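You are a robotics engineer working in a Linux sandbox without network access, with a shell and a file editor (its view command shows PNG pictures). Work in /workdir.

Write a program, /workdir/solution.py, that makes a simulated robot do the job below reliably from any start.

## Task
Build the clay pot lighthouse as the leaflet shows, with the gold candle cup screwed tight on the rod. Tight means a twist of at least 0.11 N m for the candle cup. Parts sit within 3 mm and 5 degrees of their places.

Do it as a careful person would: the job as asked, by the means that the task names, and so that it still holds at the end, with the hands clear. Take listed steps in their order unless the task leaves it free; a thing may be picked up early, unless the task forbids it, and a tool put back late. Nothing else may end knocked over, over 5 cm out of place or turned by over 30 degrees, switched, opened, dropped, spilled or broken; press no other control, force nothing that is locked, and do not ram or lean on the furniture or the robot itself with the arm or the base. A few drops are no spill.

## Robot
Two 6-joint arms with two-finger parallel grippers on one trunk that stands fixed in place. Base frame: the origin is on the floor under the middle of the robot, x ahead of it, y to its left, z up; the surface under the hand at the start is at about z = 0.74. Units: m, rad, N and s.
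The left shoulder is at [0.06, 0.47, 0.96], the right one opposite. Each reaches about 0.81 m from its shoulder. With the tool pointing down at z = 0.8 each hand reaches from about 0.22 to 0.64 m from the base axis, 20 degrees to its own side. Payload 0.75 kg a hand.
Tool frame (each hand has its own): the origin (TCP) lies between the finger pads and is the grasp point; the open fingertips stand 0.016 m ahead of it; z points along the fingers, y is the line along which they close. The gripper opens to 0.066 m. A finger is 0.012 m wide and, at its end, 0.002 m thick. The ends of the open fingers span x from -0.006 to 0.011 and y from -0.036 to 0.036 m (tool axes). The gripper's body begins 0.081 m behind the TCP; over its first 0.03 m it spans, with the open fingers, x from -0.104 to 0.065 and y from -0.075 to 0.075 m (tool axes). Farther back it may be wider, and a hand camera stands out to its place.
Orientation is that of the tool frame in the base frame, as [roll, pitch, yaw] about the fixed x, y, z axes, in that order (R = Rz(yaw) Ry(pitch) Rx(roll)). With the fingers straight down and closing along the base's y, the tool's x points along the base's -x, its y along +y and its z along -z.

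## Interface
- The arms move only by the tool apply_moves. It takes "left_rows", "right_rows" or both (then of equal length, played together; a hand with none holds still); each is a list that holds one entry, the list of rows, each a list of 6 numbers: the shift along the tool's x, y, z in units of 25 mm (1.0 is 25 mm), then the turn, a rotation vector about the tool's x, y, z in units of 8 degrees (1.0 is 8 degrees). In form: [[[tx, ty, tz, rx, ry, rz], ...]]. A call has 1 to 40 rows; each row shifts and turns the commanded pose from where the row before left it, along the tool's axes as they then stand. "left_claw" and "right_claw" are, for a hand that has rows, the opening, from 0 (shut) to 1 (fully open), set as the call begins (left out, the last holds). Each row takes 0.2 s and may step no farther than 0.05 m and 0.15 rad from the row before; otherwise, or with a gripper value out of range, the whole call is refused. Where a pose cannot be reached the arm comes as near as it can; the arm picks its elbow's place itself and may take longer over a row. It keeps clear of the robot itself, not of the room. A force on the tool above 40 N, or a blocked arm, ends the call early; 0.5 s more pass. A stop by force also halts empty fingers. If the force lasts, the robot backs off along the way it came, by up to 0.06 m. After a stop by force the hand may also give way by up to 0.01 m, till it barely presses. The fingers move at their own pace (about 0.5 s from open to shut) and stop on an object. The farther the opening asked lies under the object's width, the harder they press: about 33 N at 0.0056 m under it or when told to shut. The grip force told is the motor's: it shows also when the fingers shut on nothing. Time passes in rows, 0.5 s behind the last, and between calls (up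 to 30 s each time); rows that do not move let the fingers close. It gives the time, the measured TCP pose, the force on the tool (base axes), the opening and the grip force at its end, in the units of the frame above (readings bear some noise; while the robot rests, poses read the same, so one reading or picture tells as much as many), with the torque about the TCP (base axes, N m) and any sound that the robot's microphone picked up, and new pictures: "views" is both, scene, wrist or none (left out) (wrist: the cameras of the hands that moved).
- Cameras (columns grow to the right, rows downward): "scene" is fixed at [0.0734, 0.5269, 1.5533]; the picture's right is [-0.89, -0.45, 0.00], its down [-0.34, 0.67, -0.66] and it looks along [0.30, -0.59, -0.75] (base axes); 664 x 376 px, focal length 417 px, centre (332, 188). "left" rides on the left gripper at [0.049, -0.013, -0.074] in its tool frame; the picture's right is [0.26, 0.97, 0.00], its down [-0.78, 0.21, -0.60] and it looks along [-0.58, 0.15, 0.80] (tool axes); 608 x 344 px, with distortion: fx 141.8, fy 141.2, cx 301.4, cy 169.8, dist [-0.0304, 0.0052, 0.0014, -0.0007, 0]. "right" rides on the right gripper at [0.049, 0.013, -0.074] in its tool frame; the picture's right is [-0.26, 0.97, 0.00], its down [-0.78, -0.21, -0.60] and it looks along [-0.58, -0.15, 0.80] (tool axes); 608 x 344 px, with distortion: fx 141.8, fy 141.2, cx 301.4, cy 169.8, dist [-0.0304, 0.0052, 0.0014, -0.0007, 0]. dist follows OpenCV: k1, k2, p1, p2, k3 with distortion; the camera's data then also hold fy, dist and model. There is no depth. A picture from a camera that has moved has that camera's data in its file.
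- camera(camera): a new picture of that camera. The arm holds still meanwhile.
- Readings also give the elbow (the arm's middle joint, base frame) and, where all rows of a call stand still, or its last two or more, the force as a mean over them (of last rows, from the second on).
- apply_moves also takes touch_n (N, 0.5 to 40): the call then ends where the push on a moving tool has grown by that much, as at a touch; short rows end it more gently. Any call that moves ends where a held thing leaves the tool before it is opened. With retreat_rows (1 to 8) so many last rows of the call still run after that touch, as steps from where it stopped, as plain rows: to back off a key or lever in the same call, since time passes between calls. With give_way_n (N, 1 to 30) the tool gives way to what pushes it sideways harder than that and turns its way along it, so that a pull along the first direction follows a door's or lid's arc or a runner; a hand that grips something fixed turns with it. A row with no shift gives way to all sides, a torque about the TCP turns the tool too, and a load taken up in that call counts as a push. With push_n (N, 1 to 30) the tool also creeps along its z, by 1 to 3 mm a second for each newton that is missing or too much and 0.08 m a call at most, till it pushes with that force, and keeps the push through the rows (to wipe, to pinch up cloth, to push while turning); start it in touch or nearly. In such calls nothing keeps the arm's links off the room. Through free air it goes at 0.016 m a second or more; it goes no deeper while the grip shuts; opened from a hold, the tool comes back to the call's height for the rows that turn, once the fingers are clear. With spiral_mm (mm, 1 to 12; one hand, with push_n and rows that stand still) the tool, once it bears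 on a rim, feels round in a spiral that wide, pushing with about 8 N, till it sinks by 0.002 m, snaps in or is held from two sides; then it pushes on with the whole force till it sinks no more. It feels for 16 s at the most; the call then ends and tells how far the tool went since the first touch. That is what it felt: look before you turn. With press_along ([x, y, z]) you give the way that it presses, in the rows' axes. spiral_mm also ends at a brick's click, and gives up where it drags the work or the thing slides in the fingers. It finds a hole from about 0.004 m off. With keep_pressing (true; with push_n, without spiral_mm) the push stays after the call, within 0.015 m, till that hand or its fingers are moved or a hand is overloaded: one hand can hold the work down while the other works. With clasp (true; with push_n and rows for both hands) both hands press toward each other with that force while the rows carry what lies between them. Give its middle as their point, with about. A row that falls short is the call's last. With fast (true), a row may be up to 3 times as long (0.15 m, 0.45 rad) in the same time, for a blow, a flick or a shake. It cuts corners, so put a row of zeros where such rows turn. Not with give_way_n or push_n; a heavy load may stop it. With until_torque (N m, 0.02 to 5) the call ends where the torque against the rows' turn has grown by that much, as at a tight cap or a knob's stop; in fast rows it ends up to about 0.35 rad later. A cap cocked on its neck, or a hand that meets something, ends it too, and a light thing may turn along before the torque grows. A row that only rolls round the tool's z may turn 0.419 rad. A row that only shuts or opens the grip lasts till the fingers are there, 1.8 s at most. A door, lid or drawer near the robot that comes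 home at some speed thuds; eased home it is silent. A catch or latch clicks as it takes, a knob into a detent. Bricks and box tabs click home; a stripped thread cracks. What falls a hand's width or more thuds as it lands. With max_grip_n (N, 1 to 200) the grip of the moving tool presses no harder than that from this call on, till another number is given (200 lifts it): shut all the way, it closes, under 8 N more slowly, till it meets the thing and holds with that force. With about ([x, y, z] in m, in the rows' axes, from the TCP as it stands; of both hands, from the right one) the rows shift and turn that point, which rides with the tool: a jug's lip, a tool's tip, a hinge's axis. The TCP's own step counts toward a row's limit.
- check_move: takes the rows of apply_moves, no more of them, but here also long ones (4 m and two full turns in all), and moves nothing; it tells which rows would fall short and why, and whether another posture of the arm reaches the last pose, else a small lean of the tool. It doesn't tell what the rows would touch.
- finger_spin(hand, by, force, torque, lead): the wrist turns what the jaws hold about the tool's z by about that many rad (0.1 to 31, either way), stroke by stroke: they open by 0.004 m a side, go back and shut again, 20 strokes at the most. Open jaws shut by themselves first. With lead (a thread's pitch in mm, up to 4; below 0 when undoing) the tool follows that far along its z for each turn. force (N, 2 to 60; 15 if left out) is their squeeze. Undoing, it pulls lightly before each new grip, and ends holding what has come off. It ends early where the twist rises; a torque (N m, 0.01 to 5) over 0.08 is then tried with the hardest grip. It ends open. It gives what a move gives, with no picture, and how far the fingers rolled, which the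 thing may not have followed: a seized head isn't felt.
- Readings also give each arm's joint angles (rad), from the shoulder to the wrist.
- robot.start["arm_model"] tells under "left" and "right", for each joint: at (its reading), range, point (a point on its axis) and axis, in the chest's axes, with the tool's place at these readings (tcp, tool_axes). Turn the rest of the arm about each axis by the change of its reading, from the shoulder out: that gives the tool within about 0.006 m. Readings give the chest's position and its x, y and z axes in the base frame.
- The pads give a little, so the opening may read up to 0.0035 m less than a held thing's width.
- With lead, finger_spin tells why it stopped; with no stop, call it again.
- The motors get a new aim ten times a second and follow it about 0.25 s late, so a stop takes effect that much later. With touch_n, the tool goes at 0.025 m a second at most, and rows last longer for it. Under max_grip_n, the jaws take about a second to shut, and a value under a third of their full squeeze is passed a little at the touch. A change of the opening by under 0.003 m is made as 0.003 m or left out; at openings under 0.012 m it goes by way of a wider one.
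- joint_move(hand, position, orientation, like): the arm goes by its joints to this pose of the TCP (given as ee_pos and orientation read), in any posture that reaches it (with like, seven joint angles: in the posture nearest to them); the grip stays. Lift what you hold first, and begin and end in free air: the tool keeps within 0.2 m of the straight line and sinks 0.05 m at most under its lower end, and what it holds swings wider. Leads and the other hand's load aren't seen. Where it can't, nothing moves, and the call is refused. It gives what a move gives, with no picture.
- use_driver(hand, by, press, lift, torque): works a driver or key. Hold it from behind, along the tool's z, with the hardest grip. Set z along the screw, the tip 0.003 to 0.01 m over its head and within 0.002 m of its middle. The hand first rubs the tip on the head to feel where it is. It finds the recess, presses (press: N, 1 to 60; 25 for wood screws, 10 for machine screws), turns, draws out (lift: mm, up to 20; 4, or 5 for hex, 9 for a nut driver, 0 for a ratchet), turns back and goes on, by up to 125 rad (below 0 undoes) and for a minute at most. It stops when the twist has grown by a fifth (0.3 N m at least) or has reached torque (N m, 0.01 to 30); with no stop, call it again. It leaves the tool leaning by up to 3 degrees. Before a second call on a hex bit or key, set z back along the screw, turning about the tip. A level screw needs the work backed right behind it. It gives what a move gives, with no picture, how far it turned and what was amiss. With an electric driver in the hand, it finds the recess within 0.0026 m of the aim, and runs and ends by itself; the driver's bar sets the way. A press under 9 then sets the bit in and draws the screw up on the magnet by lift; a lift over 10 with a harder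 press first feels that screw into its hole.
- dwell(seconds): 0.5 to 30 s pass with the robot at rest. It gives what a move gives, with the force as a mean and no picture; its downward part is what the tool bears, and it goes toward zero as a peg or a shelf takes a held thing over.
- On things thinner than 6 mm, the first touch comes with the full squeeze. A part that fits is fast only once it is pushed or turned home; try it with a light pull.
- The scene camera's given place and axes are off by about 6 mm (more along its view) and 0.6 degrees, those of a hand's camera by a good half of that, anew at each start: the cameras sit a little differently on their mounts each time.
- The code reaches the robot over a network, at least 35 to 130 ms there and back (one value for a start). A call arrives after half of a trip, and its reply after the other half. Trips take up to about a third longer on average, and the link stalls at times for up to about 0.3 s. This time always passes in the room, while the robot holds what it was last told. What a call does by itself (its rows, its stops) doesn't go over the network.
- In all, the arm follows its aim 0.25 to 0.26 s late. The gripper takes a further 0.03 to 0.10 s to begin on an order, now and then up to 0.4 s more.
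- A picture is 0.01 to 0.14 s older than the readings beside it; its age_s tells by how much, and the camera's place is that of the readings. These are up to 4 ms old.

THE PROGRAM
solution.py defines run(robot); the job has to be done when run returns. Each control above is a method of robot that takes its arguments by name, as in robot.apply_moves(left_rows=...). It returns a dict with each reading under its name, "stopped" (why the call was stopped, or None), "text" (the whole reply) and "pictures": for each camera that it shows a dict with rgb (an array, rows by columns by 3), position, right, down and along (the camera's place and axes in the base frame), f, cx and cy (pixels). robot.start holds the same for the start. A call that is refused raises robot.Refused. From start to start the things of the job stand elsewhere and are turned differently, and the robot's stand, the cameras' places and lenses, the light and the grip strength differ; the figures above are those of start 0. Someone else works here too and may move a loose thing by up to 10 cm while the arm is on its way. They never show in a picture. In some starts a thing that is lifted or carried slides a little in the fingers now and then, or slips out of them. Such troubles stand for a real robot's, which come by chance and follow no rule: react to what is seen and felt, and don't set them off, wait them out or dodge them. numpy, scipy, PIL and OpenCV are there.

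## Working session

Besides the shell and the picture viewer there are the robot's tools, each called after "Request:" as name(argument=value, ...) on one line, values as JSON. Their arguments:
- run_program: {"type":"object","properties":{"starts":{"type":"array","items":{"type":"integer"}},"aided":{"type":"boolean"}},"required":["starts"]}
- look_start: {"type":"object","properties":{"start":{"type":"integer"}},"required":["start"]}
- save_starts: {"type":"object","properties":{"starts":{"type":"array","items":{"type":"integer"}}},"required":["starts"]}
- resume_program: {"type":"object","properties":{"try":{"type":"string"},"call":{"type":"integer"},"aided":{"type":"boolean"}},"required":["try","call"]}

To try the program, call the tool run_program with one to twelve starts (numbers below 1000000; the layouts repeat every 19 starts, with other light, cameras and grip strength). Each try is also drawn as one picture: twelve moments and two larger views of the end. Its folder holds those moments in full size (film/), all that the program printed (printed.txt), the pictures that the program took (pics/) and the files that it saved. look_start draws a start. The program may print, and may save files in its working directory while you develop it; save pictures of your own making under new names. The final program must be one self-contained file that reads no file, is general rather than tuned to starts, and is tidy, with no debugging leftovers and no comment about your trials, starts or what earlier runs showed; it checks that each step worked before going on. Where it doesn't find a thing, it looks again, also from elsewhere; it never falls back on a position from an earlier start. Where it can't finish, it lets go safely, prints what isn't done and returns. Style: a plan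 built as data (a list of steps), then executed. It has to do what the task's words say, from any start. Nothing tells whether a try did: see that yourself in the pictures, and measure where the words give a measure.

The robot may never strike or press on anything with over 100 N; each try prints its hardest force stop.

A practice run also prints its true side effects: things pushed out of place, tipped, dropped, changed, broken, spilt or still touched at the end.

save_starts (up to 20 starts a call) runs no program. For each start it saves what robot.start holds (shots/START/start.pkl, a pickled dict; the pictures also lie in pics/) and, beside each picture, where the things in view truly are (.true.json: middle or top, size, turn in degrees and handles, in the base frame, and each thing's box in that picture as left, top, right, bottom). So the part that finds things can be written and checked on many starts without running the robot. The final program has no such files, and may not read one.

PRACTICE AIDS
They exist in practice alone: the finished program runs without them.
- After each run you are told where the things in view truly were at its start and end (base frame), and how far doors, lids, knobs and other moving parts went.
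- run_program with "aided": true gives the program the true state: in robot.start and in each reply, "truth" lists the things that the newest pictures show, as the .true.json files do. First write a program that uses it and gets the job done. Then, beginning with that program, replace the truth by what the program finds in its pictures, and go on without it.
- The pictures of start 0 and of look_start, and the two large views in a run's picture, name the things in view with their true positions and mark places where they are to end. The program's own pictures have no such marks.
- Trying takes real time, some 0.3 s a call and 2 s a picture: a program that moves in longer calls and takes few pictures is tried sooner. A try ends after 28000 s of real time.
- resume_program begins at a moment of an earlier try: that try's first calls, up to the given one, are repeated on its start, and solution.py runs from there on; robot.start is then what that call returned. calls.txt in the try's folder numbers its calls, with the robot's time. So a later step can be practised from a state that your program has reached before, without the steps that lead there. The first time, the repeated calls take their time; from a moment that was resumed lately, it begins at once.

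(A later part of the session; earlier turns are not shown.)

```bash
cd /workdir; cat src/h_plan.py src/i_build.py src/j_run.py
```

```text
# ---------------------------------------------------------------- choosing grasps and places

@dataclass
class Grip:
    """How a part is held: the fingertips' height over its foot and its width there, in mm, and the squeeze."""
    tip: float
    width: float
    force: float


GRIPS = {"base": Grip(110, 5.5, 30), "red": Grip(46, 49, 12), "white": Grip(34, 43, 12), "blue": Grip(27, 38.4, 12),
         "saucer": Grip(4.8, 58.6, 12), "cup": Grip(15, 42.3, 12), "candle": Grip(11.5, 37.4, 12),
         "tube": Grip(45, 50.3, 8), "roof": Grip(30, 16.4, 12)}
FINGERTIPS = np.array([2.5, 0, 16]) * MM
LEANS = np.array([0, 5, 10, 15, 20, 25, 30, 36]) * DEG
STEEP_LEANS = np.array([-10, 43, 50, 58, 66]) * DEG
PICK_TURNS = np.array([0, 15, -15, 30, -30, 50, -50, 70, -70, 90, -90, 115, -115]) * DEG
ALL_TURNS = np.arange(-180, 180, 12) * DEG
PLACE_TURNS = PICK_TURNS[:7]
RELEASE = 0.016
UPRIGHT_REACH = 0.55


@dataclass
class Way:
    """An arm, its tool's pose in a part's frame, and the azimuth from which it comes."""
    score: float = -np.inf
    arm: Arm = None
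    grasp: Pose = None
    azimuth: float = 0.0

    def tool(self, stand):
        return upright(stand.p, stand.axis) @ Pose(np.zeros(3), rot_z(self.azimuth)) @ self.grasp


def grasp_of(thing, lean):
    """The planned grasp, by the middle of the fingertips."""
    R = tool_axes(0, lean)
    return Pose(GRIPS[thing.name].tip * MM * UP - R @ FINGERTIPS, R)


def grasp_in_hand(thing):
    grasp = thing.pose.inverse()
    return Pose(np.zeros(3), rot_z(np.arctan2(grasp.R[0, 1], grasp.R[1, 1]))) @ grasp


def comfort(room, poses, width):
    """How well an arm does at the worst of these poses, by its room to spare and its joints' range."""
    worst = np.inf
    for pose in poses:
        q = room.arm.solve(pose)
        if q is None:
            return -np.inf
        about, floor = room.gaps(q, width)
        if about < 2.5 * MM or floor < 0.8 * MM:
            return -np.inf
        slack = np.minimum(q - JOINT_LOW, JOINT_HIGH - q).min()
        worst = min(worst, min(about / 0.012, 1) + np.sqrt(min(slack / 0.4, 1)) - 0.25 * abs(q[3]))
    return worst


def best_way(room, grasp, stands, turns, width):
    ways = [Way(0, room.arm, grasp, room.arm.bearing(stands[0].p) + turn) for turn in turns]
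    for way, turn in zip(ways, turns):
        way.score = comfort(room, map(way.tool, stands), width) - 0.1 * abs(turn)
    return max(ways, key=lambda way: way.score)


def headroom(thing, pose):
    """How far the hand has to rise from its grasp to be over a thing."""
    return pose(thing.shape.hull)[:, 2].max() - pose([0, 0, GRIPS[thing.name].tip * MM])[2]


def pick_stands(thing, pose):
    """A thing where it lies and where it is once lifted."""
    return [pose, pose.shifted(max(headroom(thing, pose) + 0.045, 0.07) * UP)]


class Planner:
    """Finds ways to take one thing up and to set it down."""

    def __init__(self, world, thing):
        self.world, self.thing = world, thing
        self.rooms = {arm.name: Room(world, arm, postures=[], skip=[thing]) for arm in world.arms}

    def picks(self, pose):
        tilted = angle(pose.axis, UP) > 25 * DEG
        leans = np.r_[LEANS, STEEP_LEANS] if tilted else LEANS
        ways = []
        for room, lean in itertools.product(self.rooms.values(), leans):
            way = best_way(room, grasp_of(self.thing, lean), pick_stands(self.thing, pose),
                           ALL_TURNS if tilted else PICK_TURNS, FULL_OPENING)
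            way.score -= 0.5 * abs(lean - 15 * DEG)
            ways += [way] * bool(np.isfinite(way.score))
        return ways

    def place(self, arm, grasp, stands):
        width = min(GRIPS[self.thing.name].width * MM + RELEASE, FULL_OPENING)
        return best_way(self.rooms[arm.name], grasp, stands, PLACE_TURNS, width)

    def transfer(self, picks, stands):
        """The best of the picks after which the thing can be taken through these stands, and its score."""
        best = (-np.inf, None)
        for pick in picks:
            scores = pick.score, self.place(pick.arm, pick.grasp, stands).score
            best = max(best, (0.6 * min(scores) + 0.2 * sum(scores), pick), key=lambda entry: entry[0])
        return best

    def free_spots(self, shunned=()):
        """Spots on the board with room for the thing and a hand, those that both arms reach best first."""
        world, radius = self.world, self.thing.shape.radius
        spots = board_grid(world, radius + 0.02, 0.02)
        room = np.full(len(spots), 0.06)
        for other in world.known():
            if other is not self.thing and not other.holder:
                need = 0.09 if other is world.base else other.shape.radius + 0.02
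                room = np.minimum(room, distances(spots, other.middle()) - radius - need)
        for p in shunned:
            room = np.minimum(room, distances(spots, p) - radius - 0.1)
        reach = np.max([distances(spots, arm.shoulder) for arm in world.arms], 0)
        order = [i for i in np.argsort(reach - 2 * room) if room[i] > 0]
        kept = []
        for i in order:
            if all(length(spots[i] - spot) > 0.035 for spot in kept):
                kept.append(spots[i])
        return kept

    def relay(self, picks, stands=None, shunned=()):
        """A pick and a spot to set the thing down on, from which it can be taken on through the stands."""
        best = (-np.inf, None, None)
        for spot in self.free_spots(shunned):
            onward = self.transfer(self.picks(upright(spot)), stands)[0] if stands else np.inf
            if onward > best[0]:
                score, pick = self.transfer(picks, pick_stands(self.thing, upright(spot)))
                best = max(best, (min(score, onward), pick, spot), key=lambda entry: entry[0])
            if best[0] > 1.5:
                break
        return best


def distances(points, p):
    return np.linalg.norm((points - p)[..., :2], axis=-1)


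def board_grid(world, margin, step):
    """Points on the free stretch of the board, that far from its edges, the leaflet and the robot's stand."""
    xs = np.arange(margin - BOARD_HALF[0], LEAFLET_FOOT - margin, step)
    ys = np.arange(margin - BOARD_HALF[1], BOARD_HALF[1] - margin, step)
    points = world.board(np.array([(x, y, 0) for x in xs for y in ys]))
    return points[points[:, 0] > 0.225 + margin]


def crowding(world, sites):
    """For each loose part, by how much it lies too near these sites of the base."""
    return {thing: thing.shape.radius + 0.078 - distances(sites, thing.middle())
            for thing in world.known() if thing not in world.tower() and not thing.holder}


def choose_site(world):
    """A place near the base's own at which a hand reaches the rod's top from straight above."""
    sites = board_grid(world, 0.072, 0.008)
    reach = np.array([distances(sites, arm.shoulder) for arm in world.arms])
    cost = (14 * distances(sites, world.base.where().p) + 30 * np.maximum(reach.min(0) - 0.515, 0)
            + 15 * np.maximum(reach.max(0) - 0.61, 0))
    for lack in crowding(world, sites).values():
        cost += 1.0 * (lack > -3 * MM) + 15 * np.clip(lack + 0.03, 0, 0.03)
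    return sites[np.argmin(cost + 100 * (reach.min(0) > UPRIGHT_REACH - 0.012))]


def lookout(world, arm, target, postures):
    """Readings at which a hand's camera sees a point from the side, clear of the other arm's postures."""
    room, ahead = Room(world, arm, postures), np.array([-np.sin(44 * DEG), 0, np.cos(44 * DEG)])
    choices = itertools.product((0.19, 0.21, 0.235, 0.26, 0.3), (42, 35, 28, 20, 12), PLACE_TURNS[:5])
    for far, lean, turn in sorted(choices, key=lambda c: c[0] - 0.0015 * c[1] + 0.04 * abs(c[2])):
        R = tool_axes(arm.bearing(target) + turn, lean * DEG)
        q = arm.solve(Pose(target - R @ (arm.mount.p * [1, 0, 1] + far * ahead), R))
        if q is not None and room.gap(q) > 0.025:
            return q
    raise Halt("there is no place to watch from")


# ---------------------------------------------------------------- doing the steps

@dataclass
class Fit:
    """Where a part goes, in mm: its mouth has to pass the gate on the part that guides it, and its foot
    comes to rest at the seat over the base's foot. Play is how far it can then be off the axis."""
    part: str
    guide: str
    gate: float
    mouth: float
    seat: float
    play: float


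# For each round of looking about: how far ahead and how far to their own sides the left and right hands go.
STATIONS = [((0.31, 0.28), (0.31, 0.10)), ((0.42, 0.30), (0.42, 0.10)),
            ((0.42, 0.10), (0.42, 0.36)), ((0.31, 0.10), (0.31, 0.36))]
PECKS = [np.zeros(3)] * 2 + [r * MM * heading(a + r) for r in (0.9, 1.7) for a in np.array([0, 2, 4, 1, 3, 5]) * np.pi / 3]
HOVER = 6 * MM
CUP_TIGHT, TIGHT_TWIST, ROLL_RANGE = 151 * MM, 0.2, 2.7
TAKEN = 14


class Builder:
    def __init__(self, robot):
        self.driver = Driver(robot)
        self.arms = self.driver.arms
        self.world = World(self.arms)
        self.things = self.world.things
        self.first_pictures = robot.start["pictures"]

    # Looking

    def look(self, arms, things=None):
        """Follows things in new pictures of these hands. Gives those that were seen."""
        pictures, seen = self.driver.pictures(arms), set()
        self.views = {}
        for arm in arms:
            for thing in self.world.held(arm):
                self.world.loosen([thing], 0.1 * MM, 0.2 * DEG)
        for arm in arms:
            view = self.views[arm.name] = self.world.open_view(pictures[arm.name], arm)
            for thing in sorted(things or self.world.known(),
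                                key=lambda t: (t.holder is not arm, angle(t.middle() - view.pose.p, view.pose.axis))):
                if track(self.world, view, thing):
                    seen.add(thing)
        return seen

    def visit(self, arm, ahead, aside):
        room = Room(self.world, arm)
        for height, lean in itertools.product((0.98, 1.03, 1.08), (ahead * 70 - 14, 22)):
            q = arm.solve(Pose(np.array([ahead, -aside * arm.sign, height]), tool_axes(0, lean * DEG)))
            if q is not None and room.gap(q) > 0.03:
                return self.travel(arm, q)

    def survey(self):
        """Finds every thing whose place isn't known, looking again from elsewhere and for any posture."""
        for offset in (0, 0.05, -0.04):
            missing = [thing for thing in self.things.values() if thing.pose is None]
            if not missing:
                return
            shots = []
            for stations in STATIONS:
                for arm, (ahead, aside) in sorted(zip(self.arms, stations), key=lambda entry: -entry[1][1]):
                    self.visit(arm, ahead + offset / 2, aside + offset)
                pictures = self.driver.pictures(self.arms)
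                shots += [(arm, pictures[arm.name], [(a.q, a.width) for a in self.arms]) for arm in self.arms]
            if self.world.board is None:
                for arm in self.arms:
                    calibrate_mount(arm, [self.first_pictures[arm.name]] + [shot[1] for shot in shots if shot[0] is arm])
            map_out(self.world, shots)
            for thing in missing:
                thing.upset |= thing.pose is None and offset != 0
        missing = [thing.name for thing in self.things.values() if thing.pose is None]
        if missing:
            raise Halt("nowhere in sight: " + ", ".join(missing))

    def forget(self, thing, reason):
        thing.pose = thing.holder = None
        thing.built = False
        raise Halt(f"the {thing.name} {reason}")

    # Moving

    def travel(self, arm, goal, **options):
        q = arm.solve(goal) if isinstance(goal, Pose) else goal
        route = None if q is None else Room(self.world, arm).route(q)
        if route is None:
            raise Halt(f"the {arm.name} arm finds no way")
        self.driver.sweep(arm, route, 0.07 if self.world.held(arm) else 0.11, **options)

    def park(self, arm):
        pose = Pose(np.array([0.33, -0.36 * arm.sign, 1.02]), tool_axes(0, 8 * DEG))
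        if length(arm.true_pose().p - pose.p) > 0.03:
            self.travel(arm, pose)

    def withdraw(self, arm):
        """Draws open fingers back from what stands between them."""
        pose = arm.true_pose()
        back = -pose.axis * 0.05
        for way in (back, back - 0.02 * heading(arm.bearing(pose.p)), back / 2):
            if arm.solve(pose.shifted(way)) is not None:
                return self.driver.glide(arm, pose.shifted(way), claw=FULL_OPENING)

    def close_in(self, arm, goal, sideways=1 * MM, upways=1.2 * MM):
        self.driver.glide(arm, goal, 0.006)
        self.driver.trim(arm, arm.true_pose()(FINGERTIPS), goal(FINGERTIPS), sideways, upways)

    # Taking up and setting down

    def approach(self, thing, way):
        """Brings the open hand over a thing. Tells whether it still lies as it did when the way was chosen."""
        arm, planned = way.arm, thing.pose
        self.park(self.world.other(arm))
        self.travel(arm, way.tool(pick_stands(thing, planned)[1]), claw=FULL_OPENING)
        seen = thing in self.look([arm])
        if not seen or thing.upset or self.world.on_edge(thing.shape, thing.middle()):
            seen = refind(self.world, self.views[arm.name], thing) or seen
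        if not seen:
            self.forget(thing, "is not where it was")
        return self.still_suits(thing, way, planned)

    def still_suits(self, thing, way, planned):
        room = Room(self.world, way.arm, skip=[thing])
        return (length(thing.pose.p - planned.p) < 0.03 and angle(thing.pose.axis, planned.axis) < 12 * DEG
                and np.isfinite(comfort(room, [way.tool(thing.pose)], FULL_OPENING)))

    def pick(self, thing, way):
        """Takes a thing up. Tells whether it did; if not, the thing needs another way."""
        if not self.approach(thing, way):
            return False
        arm, grip, planned = way.arm, GRIPS[thing.name], thing.pose
        for rise in (headroom(thing, planned) + 0.012, 0):
            before = thing.pose
            self.close_in(arm, way.tool(thing.pose).shifted(rise * UP), upways=(3 if rise else 1.2) * MM)
            seen = self.look([arm], None if rise else [thing])
            if thing.missed or not self.still_suits(thing, way, planned) or not rise and length(thing.pose.p - before.p) > 5 * MM:
                self.withdraw(arm)
                return False
        self.driver.trim(arm, arm.true_pose()(FINGERTIPS), way.tool(thing.pose)(FINGERTIPS), 1 * MM, 1.5 * MM)
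        self.driver.claw(arm, 0, max_grip_n=grip.force)
        if abs(arm.width - grip.width * MM) > 5 * MM:
            raise Halt(f"the fingers missed the {thing.name}")
        self.world.put(thing, thing.pose, spread(1.5 * MM, 3 * DEG), arm)
        self.lift(arm, way.tool(pick_stands(thing, thing.where())[1]))
        self.check_hold(thing)
        return True

    def lift(self, arm, goal):
        """Raises a load, allowing for its weight where the arm falls short."""
        for _ in range(3):
            self.driver.glide(arm, goal, 0.008)
            if arm.true_pose().p[2] > goal.p[2] - 8 * MM:
                return
            arm.burden[1] += min((arm.command() - arm.q - arm.lag(arm.q, -np.ones(6)))[1], 0)

    def check_hold(self, thing, arms=(), things=None):
        """Looks at a held thing and halts if it has left the fingers."""
        arm = thing.holder
        seen = self.look([arm, *arms], things)
        if arm.width < (GRIPS[thing.name].width - 5) * MM * 0.7:
            thing.upset = True
            self.forget(thing, "slipped out of the fingers")
        return seen

    def carrying(self, thing, foot, azimuth):
        """The pose of the tool at which its load stands upright on that point."""
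        return Way(0, thing.holder, grasp_in_hand(thing), azimuth).tool(upright(foot))

    def placing(self, thing, stands):
        way = Planner(self.world, thing).place(thing.holder, grasp_in_hand(thing), stands)
        if not np.isfinite(way.score):
            raise Halt(f"the {thing.name} cannot be set down as it is held")
        return way.azimuth

    def lower(self, thing, foot, azimuth):
        """Lowers a held thing straight down till it stands on a point, or goes no farther."""
        arm = thing.holder
        for _ in range(8):
            height = thing.point(0)[2]
            goal = max(height - 0.03, foot[2] + 0.01) if height > foot[2] + 0.016 else foot[2]
            self.driver.glide(arm, self.carrying(thing, np.r_[foot[:2], goal], azimuth), 0.004 if goal > foot[2] else 0.002)
            if goal == foot[2] or thing.point(0)[2] > height - 1 * MM:
                break
        self.driver.dip(arm, lambda: thing.point(0), foot[2] + 0.5 * MM)

    def release(self, thing):
        arm, pose = thing.holder, thing.where()
        arm.burden = np.zeros(6)
        self.driver.relax(arm)
        self.driver.claw(arm, arm.width + RELEASE)
        self.world.put(thing, pose, spread(2 * MM, 2 * DEG))

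    def set_down(self, thing, spot):
        arm = thing.holder
        stands = pick_stands(thing, upright(spot))
        azimuth = self.placing(thing, stands)
        self.travel(arm, self.carrying(thing, stands[1].p, azimuth))
        self.check_hold(thing)
        room = Room(self.world, arm)
        if room.gaps(arm.solve(self.carrying(thing, spot, azimuth)), arm.width)[0] < 3 * MM:
            raise Halt("something is in the way")
        self.driver.glide(arm, self.carrying(thing, spot + 0.014 * UP, azimuth), 0.008)
        self.check_hold(thing)
        self.lower(thing, spot - 1 * MM * UP, azimuth)
        self.release(thing)
        self.world.lay(thing, upright(spot), 2.5 * MM)
        thing.upset = False
        self.withdraw(arm)
        if thing not in self.look([arm]):
            thing.upset = True
            self.forget(thing, "does not stand where it was set down")

    def put_aside(self, thing, stands=None, shunned=()):
        """Moves a thing to a free spot on the board."""
        planner = Planner(self.world, thing)
        picks = [Way(2, thing.holder, grasp_in_hand(thing))] if thing.holder else planner.picks(thing.pose)
        _, pick, spot = planner.relay(picks, stands, shunned)
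        if pick is None:
            _, pick, spot = planner.relay(picks, shunned=shunned)
        if pick is None:
            raise Halt(f"the {thing.name} cannot be moved")
        if thing.holder or self.pick(thing, pick):
            self.set_down(thing, spot)

    def fetch(self, thing, stands):
        """Ends with the thing in a hand that can take it through the stands, if need be by way of a free spot."""
        for _ in range(8):
            planner = Planner(self.world, thing)
            if thing.holder:
                if np.isfinite(planner.place(thing.holder, grasp_in_hand(thing), stands()).score):
                    return
            else:
                score, pick = planner.transfer(planner.picks(thing.pose), stands())
                if score > 0.9:
                    self.pick(thing, pick)
                    continue
            self.put_aside(thing, stands())
        raise Halt(f"the {thing.name} could not be taken up")

    # The steps

    def site(self):
        """Puts the base where a hand can turn the cup from straight above."""
        world, base = self.world, self.world.base
        for _ in range(8):
            if not base.holder and min(distances(base.pose.p, arm.shoulder) for arm in self.arms) < UPRIGHT_REACH:
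                return
            site = choose_site(world)
            crowd = [thing for thing, lack in crowding(world, site).items() if lack > 0]
            if crowd and not base.holder:
                self.put_aside(crowd[0], shunned=[site])
            else:
                self.fetch(base, lambda: pick_stands(base, upright(site)))
                self.set_down(base, site)
        raise Halt("the base finds no place")

    def top(self):
        return max(thing.point(thing.shape.height)[2] for thing in self.world.tower())

    def watch(self, arm, target, postures):
        """Brings a hand's camera beside the tower, clear of the other arm's postures."""
        before = self.world.base.pose.p
        self.travel(arm, lookout(self.world, arm, target, postures))
        if not self.look([arm]) & set(self.world.tower()):
            raise Halt("the tower is not in sight")
        if length(self.world.base.pose.p - before) > 0.015:
            raise Halt("the tower has moved")

    def mount(self, fit):
        world, thing, guide = self.world, self.things[fit.part], self.things[fit.guide]
        if thing.built:
            return

        def stands():
            return [upright(world.base.point(fit.seat * MM)), upright(np.r_[world.base.pose.p[:2], self.top() + 0.028])]

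        self.fetch(thing, stands)
        arm, watcher = thing.holder, world.other(thing.holder)
        azimuth = self.placing(thing, stands())
        postures = [arm.solve(self.carrying(thing, stand.p, azimuth)) for stand in stands()]
        self.travel(arm, postures[1])
        self.watch(watcher, guide.point((fit.gate - fit.mouth / 2) * MM), postures)
        self.check_hold(thing, [watcher])
        self.enter(thing, fit, azimuth)
        self.lower(thing, self.aim_point(fit, fit.seat * MM), azimuth)
        self.release(thing)
        self.withdraw(arm)
        self.check_seat(fit)

    def aim_point(self, fit, height):
        """The point at a height on which a part is aimed: on its guide's axis, or near it toward the rod's."""
        on_rod, on_guide = self.world.base.point(height), self.things[fit.guide].point(fit.gate * MM)
        return np.r_[on_guide[:2] + (on_rod - on_guide)[:2] * (0.7 if fit.guide == "tube" else 0), on_rod[2]]

    def enter(self, thing, fit, azimuth):
        """Gets the mouth of a held part past its gate: aims by both cameras, dips, and aims anew where it is blocked."""
        arm, driver, world = thing.holder, self.driver, self.world
        near = [thing] + world.tower()

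        def gate():
            return self.aim_point(fit, self.things[fit.guide].point(fit.gate * MM)[2] - world.base.pose.p[2])

        def mouth():
            return thing.point(fit.mouth * MM)

        def fall():
            way = arm.point_jacobian(mouth())[:, 1]
            return way / -way[2]

        depth = min(5 * MM, 0.55 * (gate()[2] - world.base.point((fit.seat + fit.mouth) * MM)[2]))
        for hover in (0.02, 0.008):
            if mouth()[2] > gate()[2] + hover + 3 * MM:
                driver.glide(arm, self.carrying(thing, gate() + (hover - fit.mouth * MM) * UP, azimuth), 0.005)
                if hover > 0.01:
                    self.check_hold(thing, [world.other(arm)], near)
        for peck in PECKS:
            driver.relax(arm)
            for looks in range(3):
                self.check_hold(thing, [world.other(arm)], near)
                height = mouth()[2] - gate()[2]
                goal = gate() + peck - fall() * (height if 3 * MM < height < 10 * MM else HOVER)
                if length(goal - mouth()) < 0.5 * fit.play * MM + looks * 0.15 * MM:
                    break
                driver.trim(arm, mouth(), goal, 0.5 * fit.play * MM, 2.5 * MM)
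            if driver.dip(arm, mouth, gate()[2] - depth):
                self.check_hold(thing, [world.other(arm)], near)
                if mouth()[2] < gate()[2] - depth + 1 * MM:
                    return
            driver.trim(arm, mouth(), mouth() - fall() * (gate()[2] + HOVER - mouth()[2]), 2 * MM, 2 * MM)
            world.loosen(world.tower(), np.array([1, 1, 0]) * MM)
        raise Halt(f"the {thing.name} does not go onto the {fit.guide}")

    def check_seat(self, fit):
        """Looks whether a part sits at its place, and counts it to the tower if so."""
        world, thing = self.world, self.things[fit.part]
        world.loosen(world.tower(), np.array([1.5, 1.5, 0]) * MM)
        for part in world.tower()[1:]:
            world.loosen([part], np.array([0.3, 0.3, 0.1]) * MM, 0.2 * DEG)
        world.put(thing, upright(world.base.point(fit.seat * MM)), spread(3 * MM, 4 * DEG))
        thing.built = True
        seen = self.look(self.arms, world.tower())
        off = thing.pose.p - world.base.point(fit.seat * MM)
        tilt = angle(thing.pose.axis, world.base.pose.axis)
        print(f"{thing.name}: {length(off[:2]) / MM:.1f} mm off the axis, {off[2] / MM:+.1f} mm high, {tilt / DEG:.1f} degrees")
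        if thing not in seen:
            thing.upset = True
            self.forget(thing, "is not on the tower")
        if length(off) > 2.8 * MM or tilt > 4.5 * DEG:
            thing.built = False
            raise Halt(f"the {thing.name} does not sit at its place")
        world.tie(thing, fit.seat * MM, fit.play * MM)

    def centre_on(self, arm, cup):
        """Brings the axis about which the open hand rolls onto that of the cup."""
        for _ in range(4):
            self.look(self.arms, self.world.tower())
            goal, tip = cup.point(GRIPS["cup"].tip * MM + 1 * MM), arm.flange()([0, 0, 16 * MM])
            if length((goal - tip)[:2]) < 1.2 * MM and abs((goal - tip)[2]) < 2.5 * MM:
                return
            self.driver.trim(arm, tip, goal, 0.7 * MM, 1.5 * MM)

    def stroke(self, arm, cup):
        """Grips the cup and turns it clockwise as far as the wrist goes. Tells whether it took the full twist."""
        driver = self.driver
        driver.relax(arm)
        driver.claw(arm, 0, max_grip_n=10)
        if abs(arm.width - GRIPS["cup"].width * MM) > 3 * MM:
            raise Halt("the fingers missed the cup")
        driver.play(arm, [arm.command() + [0, 0.015, 0, 0, 0, 0]])
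        near = cup.pose.p[2] - self.world.base.pose.p[2] < CUP_TIGHT + 2.5 * MM
        roll, taken = -ROLL_RANGE, 0
        while roll < ROLL_RANGE and taken < TAKEN:
            roll = min(roll + (0.05 if taken else 0.2 if near else 0.9), ROLL_RANGE)
            driver.roll(arm, roll)
            taken += taken > 0 or arm.twist > 0.12
        driver.relax(arm)
        driver.claw(arm, FULL_OPENING)
        return taken > 0

    def screw(self):
        world, cup = self.world, self.things["cup"]
        arm = min(self.arms, key=lambda arm: distances(cup.pose.p, arm.shoulder))
        way = Way(0, arm, grasp_of(cup, 0), arm.bearing(cup.pose.p))
        self.park(world.other(arm))
        self.travel(arm, way.tool(upright(cup.pose.p + 0.035 * UP)), claw=FULL_OPENING)
        q = arm.solve(way.tool(upright(world.base.point(CUP_TIGHT))))
        self.watch(world.other(arm), cup.pose.p, [np.r_[q[:5], roll] for roll in np.linspace(-3, 3, 13)])
        self.look([arm], world.tower())
        self.close_in(arm, way.tool(upright(cup.pose.p)), 2 * MM, 2 * MM)
        for _ in range(14):
            self.driver.relax(arm)
            self.driver.roll(arm, -ROLL_RANGE)
            self.centre_on(arm, cup)
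            tight = self.stroke(arm, cup)
            world.loosen([cup], np.array([0.1, 0.1, 1]) * MM, 0.1 * DEG)
            world.loosen(world.tower(), np.array([1.5, 1.5, 0]) * MM)
            if tight:
                break
        self.withdraw(arm)
        self.check_seat(Fit("cup", "base", 0, 0, CUP_TIGHT / MM, 0.3))

    def recover(self, halt):
        """Gets both hands into free air after a step has halted."""
        if isinstance(halt, Stop):
            self.driver.resume(halt.arm)
        for arm in self.arms:
            for thing in self.world.held(arm):
                if arm.width < (GRIPS[thing.name].width - 5) * MM * 0.7 or "left" in str(halt):
                    thing.pose = thing.holder = None
                    thing.upset = True
            if not self.world.held(arm):
                self.driver.claw(arm, FULL_OPENING)
                if Room(self.world, arm).gap(arm.q) < 0.02:
                    self.withdraw(arm)
        self.survey()


# ---------------------------------------------------------------- the plan

ROD_TOP = 161.5
PLAN = [
    ("find the parts", Builder.survey),
    ("set up the base", Builder.site),
    ("put on the red pot", Builder.mount, Fit("red", "base", ROD_TOP, 52.5, 20, 0.9)),
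    ("put on the white pot", Builder.mount, Fit("white", "base", ROD_TOP, 44.5, 68, 0.9)),
    ("put on the blue pot", Builder.mount, Fit("blue", "base", ROD_TOP, 36.5, 108, 0.9)),
    ("put on the saucer", Builder.mount, Fit("saucer", "base", ROD_TOP, 0, 148, 0.7)),
    ("start the cup on the rod", Builder.mount, Fit("cup", "base", ROD_TOP, 0, 157.5, 0.6)),
    ("screw the cup tight", Builder.screw),
    ("put the candle in the cup", Builder.mount, Fit("candle", "cup", 23.3, 0, 166, 0.9)),
    ("put the tube over the candle", Builder.mount, Fit("tube", "cup", 23.3, 0, 151, 1.2)),
    ("put the roof on the tube", Builder.mount, Fit("roof", "tube", 61.2, 0, 202.4, 1.5)),
]
ATTEMPTS = 5


def run(robot):
    builder = Builder(robot)
    for number, (title, action, *arguments) in enumerate(PLAN):
        halt = None
        for _ in range(ATTEMPTS):
            try:
                if halt:
                    builder.recover(halt)
                action(builder, *arguments)
                break
            except Halt as trouble:
                halt = trouble
                print(f"{title}: {halt}")
        else:
            print("Not done:", "; ".join(step[0] for step in PLAN[number:]))
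            return
```

```bash
cd /workdir; cat dev/x_dev.py dev/x_common.py dev/sh.sh dev/mk.sh dev/state.py dev/ed.py; cat tmp/opt.py; ls runs/021_start4
```

```text
# ======== development wrapper
import base64, zlib, traceback, sys, builtins
_LOG=[]
def print(*a,**k):
    t=' '.join(map(str,a));_LOG.append(t)
    if t.startswith(('!!','GAVE','ALL','Trace')): builtins.print(t)
_Builder=Builder
def short(v): return '['+' '.join('%.1f'%x for x in v)+']'
class DevBuilder(_Builder):
    rec=[]
    def n(s): return len(s.driver.robot.log)-1
    def look(s,arms,things=None):
        global track
        notes=[];real=track
        def spy(w,v,t):
            sg=[];acc=w.accept
            def a2(v,t,g):
                ok=acc(v,t,g);sg.append(('+' if ok else '-')+('%.2f/%.0f'%(g.support,getattr(g,'surprise',0)) if g else ''));return ok
            w.accept=a2
            try: r=real(w,v,t)
            finally: del w.accept
            if sg: notes.append(f'{v.arm.name[0]}:{t.name[:3]}'+''.join(sg))
            return r
        track=spy
        try: seen=_Builder.look(s,arms,things)
        finally: track=real
        W=s.world;T=s.driver.robot.T
        print(f'   look {s.n()} {sys._getframe(1).f_code.co_name}',' '.join(notes))
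        for t in W.known():
            if t.holder and t.name in T:
                d=(t.middle()-W.base.middle())*1e3 if W.base.pose else np.zeros(3);tr=(np.array(T[t.name]['centre'])-T['base']['centre'])*1e3
                print(f'      {t.name} vs base est {short(d)} true {short(tr)} tilt {angle(t.where().axis,UP)/DEG:.1f}/{T[t.name]["tilt"]} inhand {short(t.pose.p*1e3)} {short(t.pose.axis*57.3)} w {t.holder.width}')
        for name,v in s.views.items():
            s.rec.append((s.n(),name,'',(v.pose.p,v.pose.R),{t.name:(W.seen_pose(v,t).p,t.where().R) for t in W.known()},np.packbits(v.mask)))
        return seen
    def pick(s,t,way):
        print(f'  pick {t.name} {way.arm.name} lean {angle(way.grasp.axis,-UP)/DEG:.0f} turn {(way.azimuth-way.arm.bearing(t.pose.p))/DEG:.0f} score {way.score:.2f} @{s.n()}');return _Builder.pick(s,t,way)
    def set_down(s,t,spot):
        print(f'  set_down {t.name} {spot} @{s.n()}');return _Builder.set_down(s,t,spot)
    def __init__(s,robot):
        _Builder.__init__(s,robot);D=s.driver;dip,roll,trim=D.dip,D.roll,D.trim
        def dip2(arm,point,h):
            p0=point();r=dip(arm,point,h);print(f'   dip {r} moved {short((point()-p0)*1e3)} left {(point()[2]-h)*1e3:.1f} @{s.n()}');return r
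        def roll2(arm,to,**k):
            roll(arm,to,**k);T=D.robot.T;W=s.world;cup=s.things['cup'];lead=arm.command()-arm.q
            if arm.twist>.12 and globals().get('PEEK'): D.pictures([W.other(arm)])
            print('    roll %.2f @%d'%(to,s.n()),'lead',short((lead-arm.lag(arm.q,np.zeros(6)))*1e3),'M %.2f'%arm.twist,'w',arm.width,'tip',short((arm.flange()([0,0,.016])-W.base.pose.p)*1e3),'tilt %.1f'%(angle(arm.flange().axis,-UP)/DEG),'est %.1f'%((cup.pose.p-W.base.pose.p)[2]*1e3),
              *(('| cup',T['cup']['yaw'],T['cup']['foot_top_z'][0],T['cup']['tilt'],'base',T['base']['yaw'],T['base']['centre'][:2],T['base']['tilt']) if T else ()))
        def trim2(arm,point,goal,*a):
            n=s.n();loc=arm.true_pose().inverse()(point);trim(arm,point,goal,*a)
            if s.n()>n: print(f'    trim {s.n()-n}x {short((goal-point)*1e3)} -> {short((goal-arm.true_pose()(loc))*1e3)}')
        D.dip,D.roll,D.trim=dip2,roll2,trim2
    def release(s,t):
        print(f'   release {t.name} foot {(t.point(0)[2]-BOARD_TOP)*1e3:.1f} true',s.driver.robot.T.get(t.name,{}).get('foot_top_z'),f'@{s.n()}');return _Builder.release(s,t)
    def report(s):
        T=s.driver.robot.T
        print('  truth',' '.join(f"{n}{short((np.array(T[n]['centre'])-T['base']['centre'])[:2]*1e3)}z{(T[n]['foot_top_z'][0]-.749)*1e3:.0f}t{T[n]['tilt']}" for n,t in s.things.items() if n in T and t.built),'| err',' '.join(f"{n[:3]}{length(t.middle()-T[n]['centre'])*1e3:.0f}" if t.pose else n+':none' for n,t in s.things.items() if n in T))
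    def dump(s):
        W=s.world;P=lambda p:None if p is None else (p.p,p.R)
        return dict(cov=W.cov,board=P(W.board),arms=[(a.flaws,P(a.mount),P(a.aim),a.burden,a.shoulder) for a in s.arms],things={n:(P(t.pose),t.holder and t.holder.name,t.built,t.upset) for n,t in s.things.items()},T=s.driver.robot.T)
def restore(robot,st):
    start=dict(robot.start);pic=dict(position=[0,0,0],right=[1,0,0],down=[0,1,0],along=[0,0,1])
    start['pictures']={'left':pic,'right':pic};start['arm_model']={n:{'point':[0,a[4]-np.array(start['chest position'])]} for n,a in zip(('left','right'),st['arms'])}
    robot.start=start;b=DevBuilder(robot);W=b.world;P=lambda p:None if p is None else Pose(*p);W.cov=st['cov'];W.board=P(st['board']);robot.T.update(st['T'])
    for a,(f,m,aim,l,_) in zip(b.arms,st['arms']): a.flaws,a.mount,a.aim=f,P(m),P(aim)
    for n,(p,h,bu,u) in st['things'].items():
        t=W.things[n];t.pose,t.built,t.upset=P(p),bu,u;t.holder=next((a for a in b.arms if a.name==h),None)
    return b
def run(robot):
    spy=Spy(robot);first=0;states={}
    key='%.1f'%robot.start['clock']
    if key in globals().get('STATES',{}):
        first,st,exp=pickle.loads(zlib.decompress(base64.b64decode(STATES[key])));b=restore(spy,st)
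    else: b=DevBuilder(spy);exp=None
    try:
        pickle.dump(b.dump(),open('first.pkl','wb'))
        if exp: return globals()[exp](b)
        for number,(title,action,*arguments) in enumerate(PLAN):
            if number<first: continue
            if number>globals().get('LAST',99): break
            print(f'== {number} {title} @{b.n()} t={spy.log[-1][2]["clock"]}');states[number]=(b.n(),pickle.dumps(b.dump()));halt=None
            for _ in range(globals().get('TRIES',ATTEMPTS)):
                try:
                    if halt: b.recover(halt)
                    getattr(b,action.__name__)(*arguments);break
                except Halt as e:
                    halt=e;print(f'!! {title}: {e} @{b.n()}')
            else: print('GAVE UP');break
            b.report()
        else: print('ALL DONE')
        states[number+1 if number==len(PLAN)-1 else number]=(b.n(),pickle.dumps(b.dump()))
    except Exception: print(traceback.format_exc())
    finally:
        open('dev.txt','w').write('\n'.join(_LOG)+'\n');spy.save();pickle.dump(b.rec,open('views.pkl','wb'));pickle.dump(states,open('states.pkl','wb'))


# ======== development helpers
import pickle, time
np.set_printoptions(precision=3,suppress=True,linewidth=220)
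SHORT={'lighthouse base':'base','large red pot':'red','medium white pot':'white','small blue pot':'blue','gallery saucer':'saucer','battery candle':'candle','lantern tube':'tube','lighthouse roof':'roof','candle cup':'cup','lighthouse project board':'board','lighthouse leaflet':'leaf'}
class Spy:
    def __init__(s,robot):
        s.r=robot;s.start=robot.start;s.Refused=robot.Refused;s.log=[('start',{},robot.start)];s.T={};s.note(robot.start)
    def note(s,r):
        for t in r.get('truth',[]) or []:
            if t['name'] in SHORT: s.T[SHORT[t['name']]]=t
    def __getattr__(s,k):
        def f(**kw):
            r=getattr(s.r,k)(**kw);s.log.append((k,kw,dict(r)));s.note(r)
            x={a:b for a,b in r.items() if not any(w in a for w in('_ee_pos','orientation','contact_force','moment','width','grasp_force','joint','elbow','chest','truth','pictures','text','clock','mean force','taken','stops so far','allow a turn')) and b}
            if x: print('   #',len(s.log)-1,k,x)
            return r
        return f
    def save(s): pickle.dump(s.log,open('log.pkl','wb'))
def overlay(world,view,k=3,names=None):
    im=cv2.resize(view.raw[:,:,::-1].astype('u1'),None,fx=k,fy=k,interpolation=cv2.INTER_CUBIC)
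    cs,_=cv2.findContours(cv2.resize(view.mask,None,fx=k,fy=k,interpolation=cv2.INTER_NEAREST),cv2.RETR_LIST,cv2.CHAIN_APPROX_SIMPLE);cv2.drawContours(im,cs,-1,(255,255,0),1)
    for t in world.known():
        if names and t.name not in names: continue
        if angle(t.middle()-view.pose.p,view.pose.axis)>75*DEG: continue
        P,T,S=visible_outline(view,t.shape,world.seen_pose(view,t),world.blockers(view,t))
        for p,s in zip((view.project(P)+.5)*k-.5,S): cv2.circle(im,(int(round(p[0])),int(round(p[1]))),1 if k>2 else 0,(255,0,255) if s else (0,255,0),-1)
    return im
#!/bin/bash
# sh.sh run from-pattern [lines] [exclude]
sed -n "/$2/,\$p" /workdir/runs/$1/dev.txt | grep -v "${4:-zzzz}" | cut -c1-${W:-190} | head -n ${3:-60}
#!/bin/bash
# usage: mk.sh extra files -> solution.py
cd /workdir; cat src/*.py "$@" > solution.py; python3 -m py_compile solution.py && wc -l solution.py
# state.py run:step[:experiment[:call]] ... -> tmp/state.py ; prints the calls to resume at
import sys,pickle,base64,zlib,os
exec(open('/workdir/dev/cmds.py').read().split("if __name__")[0])
out={}
for spec in sys.argv[1:]:
    run,step,*more=spec.split(':');step=int(step)
    n,st=pickle.load(open(f'/workdir/runs/{run}/states.pkl','rb'))[step];st=pickle.loads(st)
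    L=pickle.load(open(f'/workdir/runs/{run}/log.pkl','rb'))
    if len(more)>1:
        n=int(more[1])
        for d in commands(run):
            if d['i']<=n:
                k=d['arm'].name=='right';a=list(st['arms'][k]);p=d['arm'].forward(d['c1']);a[2]=(p.p,p.R);st['arms'][k]=tuple(a)
    clock=L[n][2]['clock'];out['%.1f'%clock]=base64.b64encode(zlib.compress(pickle.dumps((step,st,more[0] if more else None))))
    rows=[l for l in open(f'/workdir/runs/{run}/calls.txt')]
    print(spec,'own call',n,'clock',clock,[l.strip()[:60] for l in rows if '%.1f'%clock in l][:2])
open('/workdir/tmp/state.py','w').write('\nSTATES=%r\n'%out)
def edit(path,*pairs):
    s=open(path).read()
    for a,b in pairs:
        if isinstance(a,tuple):
            i=s.index(a[0]);j=s.index(a[1],i) if a[1] else len(s);s=s[:i]+b+s[j:]
        else:
            assert s.count(a)==1,(path,a,s.count(a));s=s.replace(a,b)
    open(path,'w').write(s)
TRIES=3;PEEK=1
calls.txt
dev.txt
film
film.png
first.pkl
log.pkl
pics
printed.txt
solution.py
states.pkl
views.pkl
```

```bash
cd /workdir; cat runs/021_start4/printed.txt | head -30; grep -n "" runs/021_start4/dev.txt | sed -n 1,80p | cut -c1-220
```

```text
!! put on the red pot: the red does not go onto the base @199
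!! put on the red pot: the red does not go onto the base @385
!! put on the red pot: the red does not go onto the base @559
GAVE UP
1:== 0 find the parts @0 t=0.0
2:  truth  | err bas7 red5 whi11 blu6 sau8 cup6 can8 tub6 roo8
3:== 1 set up the base @12 t=22.9
4:  truth  | err bas7 red5 whi11 blu6 sau8 cup6 can8 tub6 roo8
5:== 2 put on the red pot @12 t=22.9
6:  pick red left lean 30 turn 115 score 1.56 @12
7:   look 15 approach l:red+1.00/2
8:    trim 1x [1.0 -1.4 -0.8] -> [-0.3 -0.4 -0.3]
9:   look 18 pick l:red+1.00/1
10:    trim 3x [0.5 -1.6 -0.8] -> [0.3 -0.4 -0.2]
11:   look 23 pick l:red+0.99/1
12:   look 26 check_hold l:red+1.00/0
13:      red vs base est [-64.7 301.3 18.6] true [-67.0 300.0 15.0] tilt 12.0/12 inhand [26.4 0.2 55.8] [-28.5 -0.2 -49.7] w 0.0492
14:   look 29 watch r:blu+0.89/3 r:bas+0.92/3 r:cup+0.94/7 r:tub+0.94/0 r:red+1.00/2
15:      red vs base est [-3.2 -3.3 146.2] true [-3.0 -3.0 144.0] tilt 1.4/2 inhand [26.4 0.2 55.8] [-28.5 -0.2 -49.7] w 0.0492
16:   look 30 check_hold l:red+0.98/1 l:whi+0.86/3 l:bas+0.97/8 l:cup+0.82/13 r:blu+0.86/1 r:bas+0.89/3 r:cup+0.97/5 r:tub+0.96/0 r:red+0.99/1
17:      red vs base est [-3.0 -3.2 145.9] true [-3.0 -3.0 144.0] tilt 1.5/2 inhand [26.3 0.2 55.9] [-28.4 -0.2 -49.8] w 0.0492
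18:   look 32 check_hold l:red+1.00/0 l:bas+0.85/6 r:bas+0.88/8 r:red+0.97/12
19:      red vs base est [1.8 -0.3 81.0] true [1.0 0.0 80.0] tilt 0.8/1 inhand [26.3 0.3 56.0] [-28.4 -0.3 -49.8] w 0.0492
20:   look 35 check_hold l:red+1.00/0 l:bas+0.81/3 r:bas+0.91/3 r:red+0.98/5
21:      red vs base est [0.5 -1.3 70.7] true [0.0 -1.0 69.0] tilt 1.1/2 inhand [26.3 0.3 56.1] [-28.4 -0.3 -49.7] w 0.0492
22:    trim 4x [-0.1 0.9 -8.5] -> [-0.4 0.1 0.0]
23:   look 40 check_hold l:red+0.99/0 l:bas+0.86/2 r:bas+0.89/1 r:red+0.97/1
24:      red vs base est [0.8 -0.3 62.6] true [0.0 0.0 61.0] tilt 0.7/1 inhand [26.3 0.3 56.1] [-28.4 -0.3 -49.8] w 0.0492
25:   dip False moved [-0.5 0.1 -0.9] left 10.5 @42
26:   look 44 check_hold l:red+0.99/0 l:bas+0.80/2 r:bas+0.92/1 r:red+0.99/1
27:      red vs base est [1.4 -0.9 62.6] true [1.0 -1.0 61.0] tilt 1.1/2 inhand [26.3 0.3 56.1] [-28.4 -0.3 -49.8] w 0.0492
28:    trim 4x [-0.8 0.6 0.0] -> [-0.2 0.6 -0.4]
29:   look 49 check_hold l:red+1.00/0 l:bas+0.85/2 r:bas+0.89/1 r:red+1.00/2
30:      red vs base est [0.7 -1.1 63.3] true [0.0 -1.0 61.0] tilt 1.0/2 inhand [26.3 0.3 56.1] [-28.4 -0.3 -49.8] w 0.0492
31:    trim 2x [-0.1 0.7 0.0] -> [-0.4 0.4 -0.1]
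32:   look 52 check_hold l:red+1.00/0 l:bas+0.83/1 r:bas+0.88/1 r:red+0.96/1
33:      red vs base est [0.7 -0.9 63.6] true [0.0 0.0 62.0] tilt 1.1/2 inhand [26.3 0.3 56.1] [-28.4 -0.4 -49.8] w 0.0492
34:   dip False moved [-0.3 0.3 -0.6] left 11.8 @54
35:   look 56 check_hold l:red+1.00/0 l:bas+0.80/1 r:bas+0.87/2 r:red+1.00/1
36:      red vs base est [1.2 -1.2 63.7] true [1.0 0.0 62.0] tilt 1.2/2 inhand [26.3 0.3 56.1] [-28.4 -0.3 -49.8] w 0.0492
37:    trim 5x [0.0 1.5 0.0] -> [-0.1 0.7 -0.2]
38:   look 62 check_hold l:red+1.00/0 l:bas+0.81/3 r:bas+0.92/0 r:red+0.96/1
39:      red vs base est [1.2 -0.1 64.0] true [1.0 1.0 62.0] tilt 1.3/2 inhand [26.3 0.3 56.1] [-28.4 -0.3 -49.8] w 0.0492
40:   dip False moved [0.1 -0.4 0.0] left 12.8 @64
41:   look 66 check_hold l:red+0.99/0 l:bas+0.74/0 r:bas+0.85/2 r:red+1.00/1
42:      red vs base est [2.3 -0.9 64.5] true [2.0 0.0 62.0] tilt 1.4/2 inhand [26.3 0.2 56.1] [-28.4 -0.3 -49.8] w 0.049
43:    trim 5x [-2.4 0.6 0.0] -> [-0.1 0.6 -0.1]
44:   look 72 check_hold l:red+0.99/0 l:bas+0.77/3 r:bas+0.87/0 r:red+1.00/0
45:      red vs base est [-0.4 -0.8 64.8] true [-1.0 0.0 63.0] tilt 0.7/1 inhand [26.3 0.3 56.0] [-28.4 -0.3 -49.7] w 0.049
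46:   dip False moved [0.0 -0.3 -0.3] left 13.3 @74
47:    trim 1x [-0.1 0.1 -2.3] -> [-0.9 1.1 -1.1]
48:   look 77 check_hold l:red+1.00/0 l:bas+0.75/1 r:bas+0.89/1 r:red+0.99/1
49:      red vs base est [1.9 -2.2 63.7] true [1.0 -2.0 62.0] tilt 1.4/2 inhand [26.3 0.2 56.0] [-28.4 -0.3 -49.8] w 0.049
50:    trim 5x [-0.9 0.8 0.0] -> [-0.3 0.4 -0.3]
51:   look 83 check_hold l:red+1.00/0 l:bas+0.75/1 r:bas+0.84/6 r:red+0.97/1
52:      red vs base est [1.2 -2.1 64.2] true [1.0 -1.0 62.0] tilt 1.4/2 inhand [26.3 0.2 56.0] [-28.4 -0.3 -49.7] w 0.049
53:    trim 5x [-0.2 0.8 0.0] -> [-0.6 0.4 -0.9]
54:   look 89 check_hold l:red+0.99/0 l:bas+0.78/0 r:bas+0.85/4 r:red+0.99/1
55:      red vs base est [1.5 -2.0 65.4] true [1.0 -1.0 63.0] tilt 1.3/2 inhand [26.3 0.2 56.0] [-28.4 -0.3 -49.7] w 0.049
56:    trim 2x [-0.4 0.6 0.0] -> [-0.1 0.1 -0.1]
57:   dip False moved [0.8 -0.1 -0.3] left 14.0 @93
58:    trim 1x [-0.1 0.2 -3.0] -> [-0.6 -0.4 0.4]
59:   look 96 check_hold l:red+0.99/0 l:bas+0.76/1 r:bas+0.85/1 r:red+0.96/1
60:      red vs base est [3.5 -1.3 62.7] true [4.0 0.0 61.0] tilt 1.9/2 inhand [26.3 0.2 56.0] [-28.4 -0.3 -49.8] w 0.049
61:    trim 8x [-2.8 1.9 0.0] -> [-0.4 0.6 0.4]
62:   look 105 check_hold l:red+1.00/0 l:bas+0.72/4 r:bas+0.84/0 r:red+0.99/0
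63:      red vs base est [0.7 0.3 62.4] true [1.0 1.0 60.0] tilt 1.1/1 inhand [26.3 0.2 56.0] [-28.4 -0.3 -49.8] w 0.049
64:    trim 2x [-0.4 0.5 0.0] -> [-0.2 -0.2 -0.2]
65:   look 108 check_hold l:red+1.00/0 l:bas+0.77/2 r:bas+0.89/1 r:red+0.96/1
66:      red vs base est [0.5 1.1 62.9] true [1.0 2.0 61.0] tilt 1.0/1 inhand [26.3 0.2 56.0] [-28.4 -0.3 -49.8] w 0.049
67:   dip False moved [-0.4 -0.5 -5.3] left 6.4 @112
68:    trim 1x [0.1 -0.3 4.6] -> [-1.3 0.2 1.0]
69:   look 115 check_hold l:red+1.00/0 l:bas+0.76/1 r:bas+0.85/2 r:red+0.96/2
70:      red vs base est [2.2 -0.8 62.7] true [2.0 1.0 61.0] tilt 1.3/2 inhand [26.3 0.2 56.0] [-28.4 -0.3 -49.8] w 0.049
71:    trim 8x [-2.0 -0.0 0.0] -> [-0.6 1.1 -1.1]
72:   look 124 check_hold l:red+1.00/0 l:bas+0.84/1 r:bas+0.84/1 r:red+0.97/2
73:      red vs base est [0.3 -2.3 63.9] true [0.0 -1.0 62.0] tilt 0.9/2 inhand [26.3 0.2 56.1] [-28.4 -0.3 -49.7] w 0.049
74:    trim 6x [-0.3 1.2 0.0] -> [-0.4 0.2 -0.9]
75:   look 131 check_hold l:red+1.00/0 l:bas+0.76/2 r:bas+0.87/3 r:red+1.00/0
76:      red vs base est [0.3 -1.4 65.0] true [0.0 0.0 63.0] tilt 0.8/2 inhand [26.3 0.2 56.1] [-28.5 -0.3 -49.7] w 0.049
77:   dip False moved [-1.1 0.8 -1.8] left 12.0 @133
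78:   look 135 check_hold l:red+0.99/0 l:bas+0.85/1 r:bas+0.87/2 r:red+0.99/1
79:      red vs base est [-0.1 -1.1 63.9] true [0.0 0.0 62.0] tilt 0.7/2 inhand [26.3 0.2 56.1] [-28.4 -0.2 -49.7] w 0.049
80:    trim 7x [1.5 0.7 0.0] -> [-0.4 0.7 -1.2]
```

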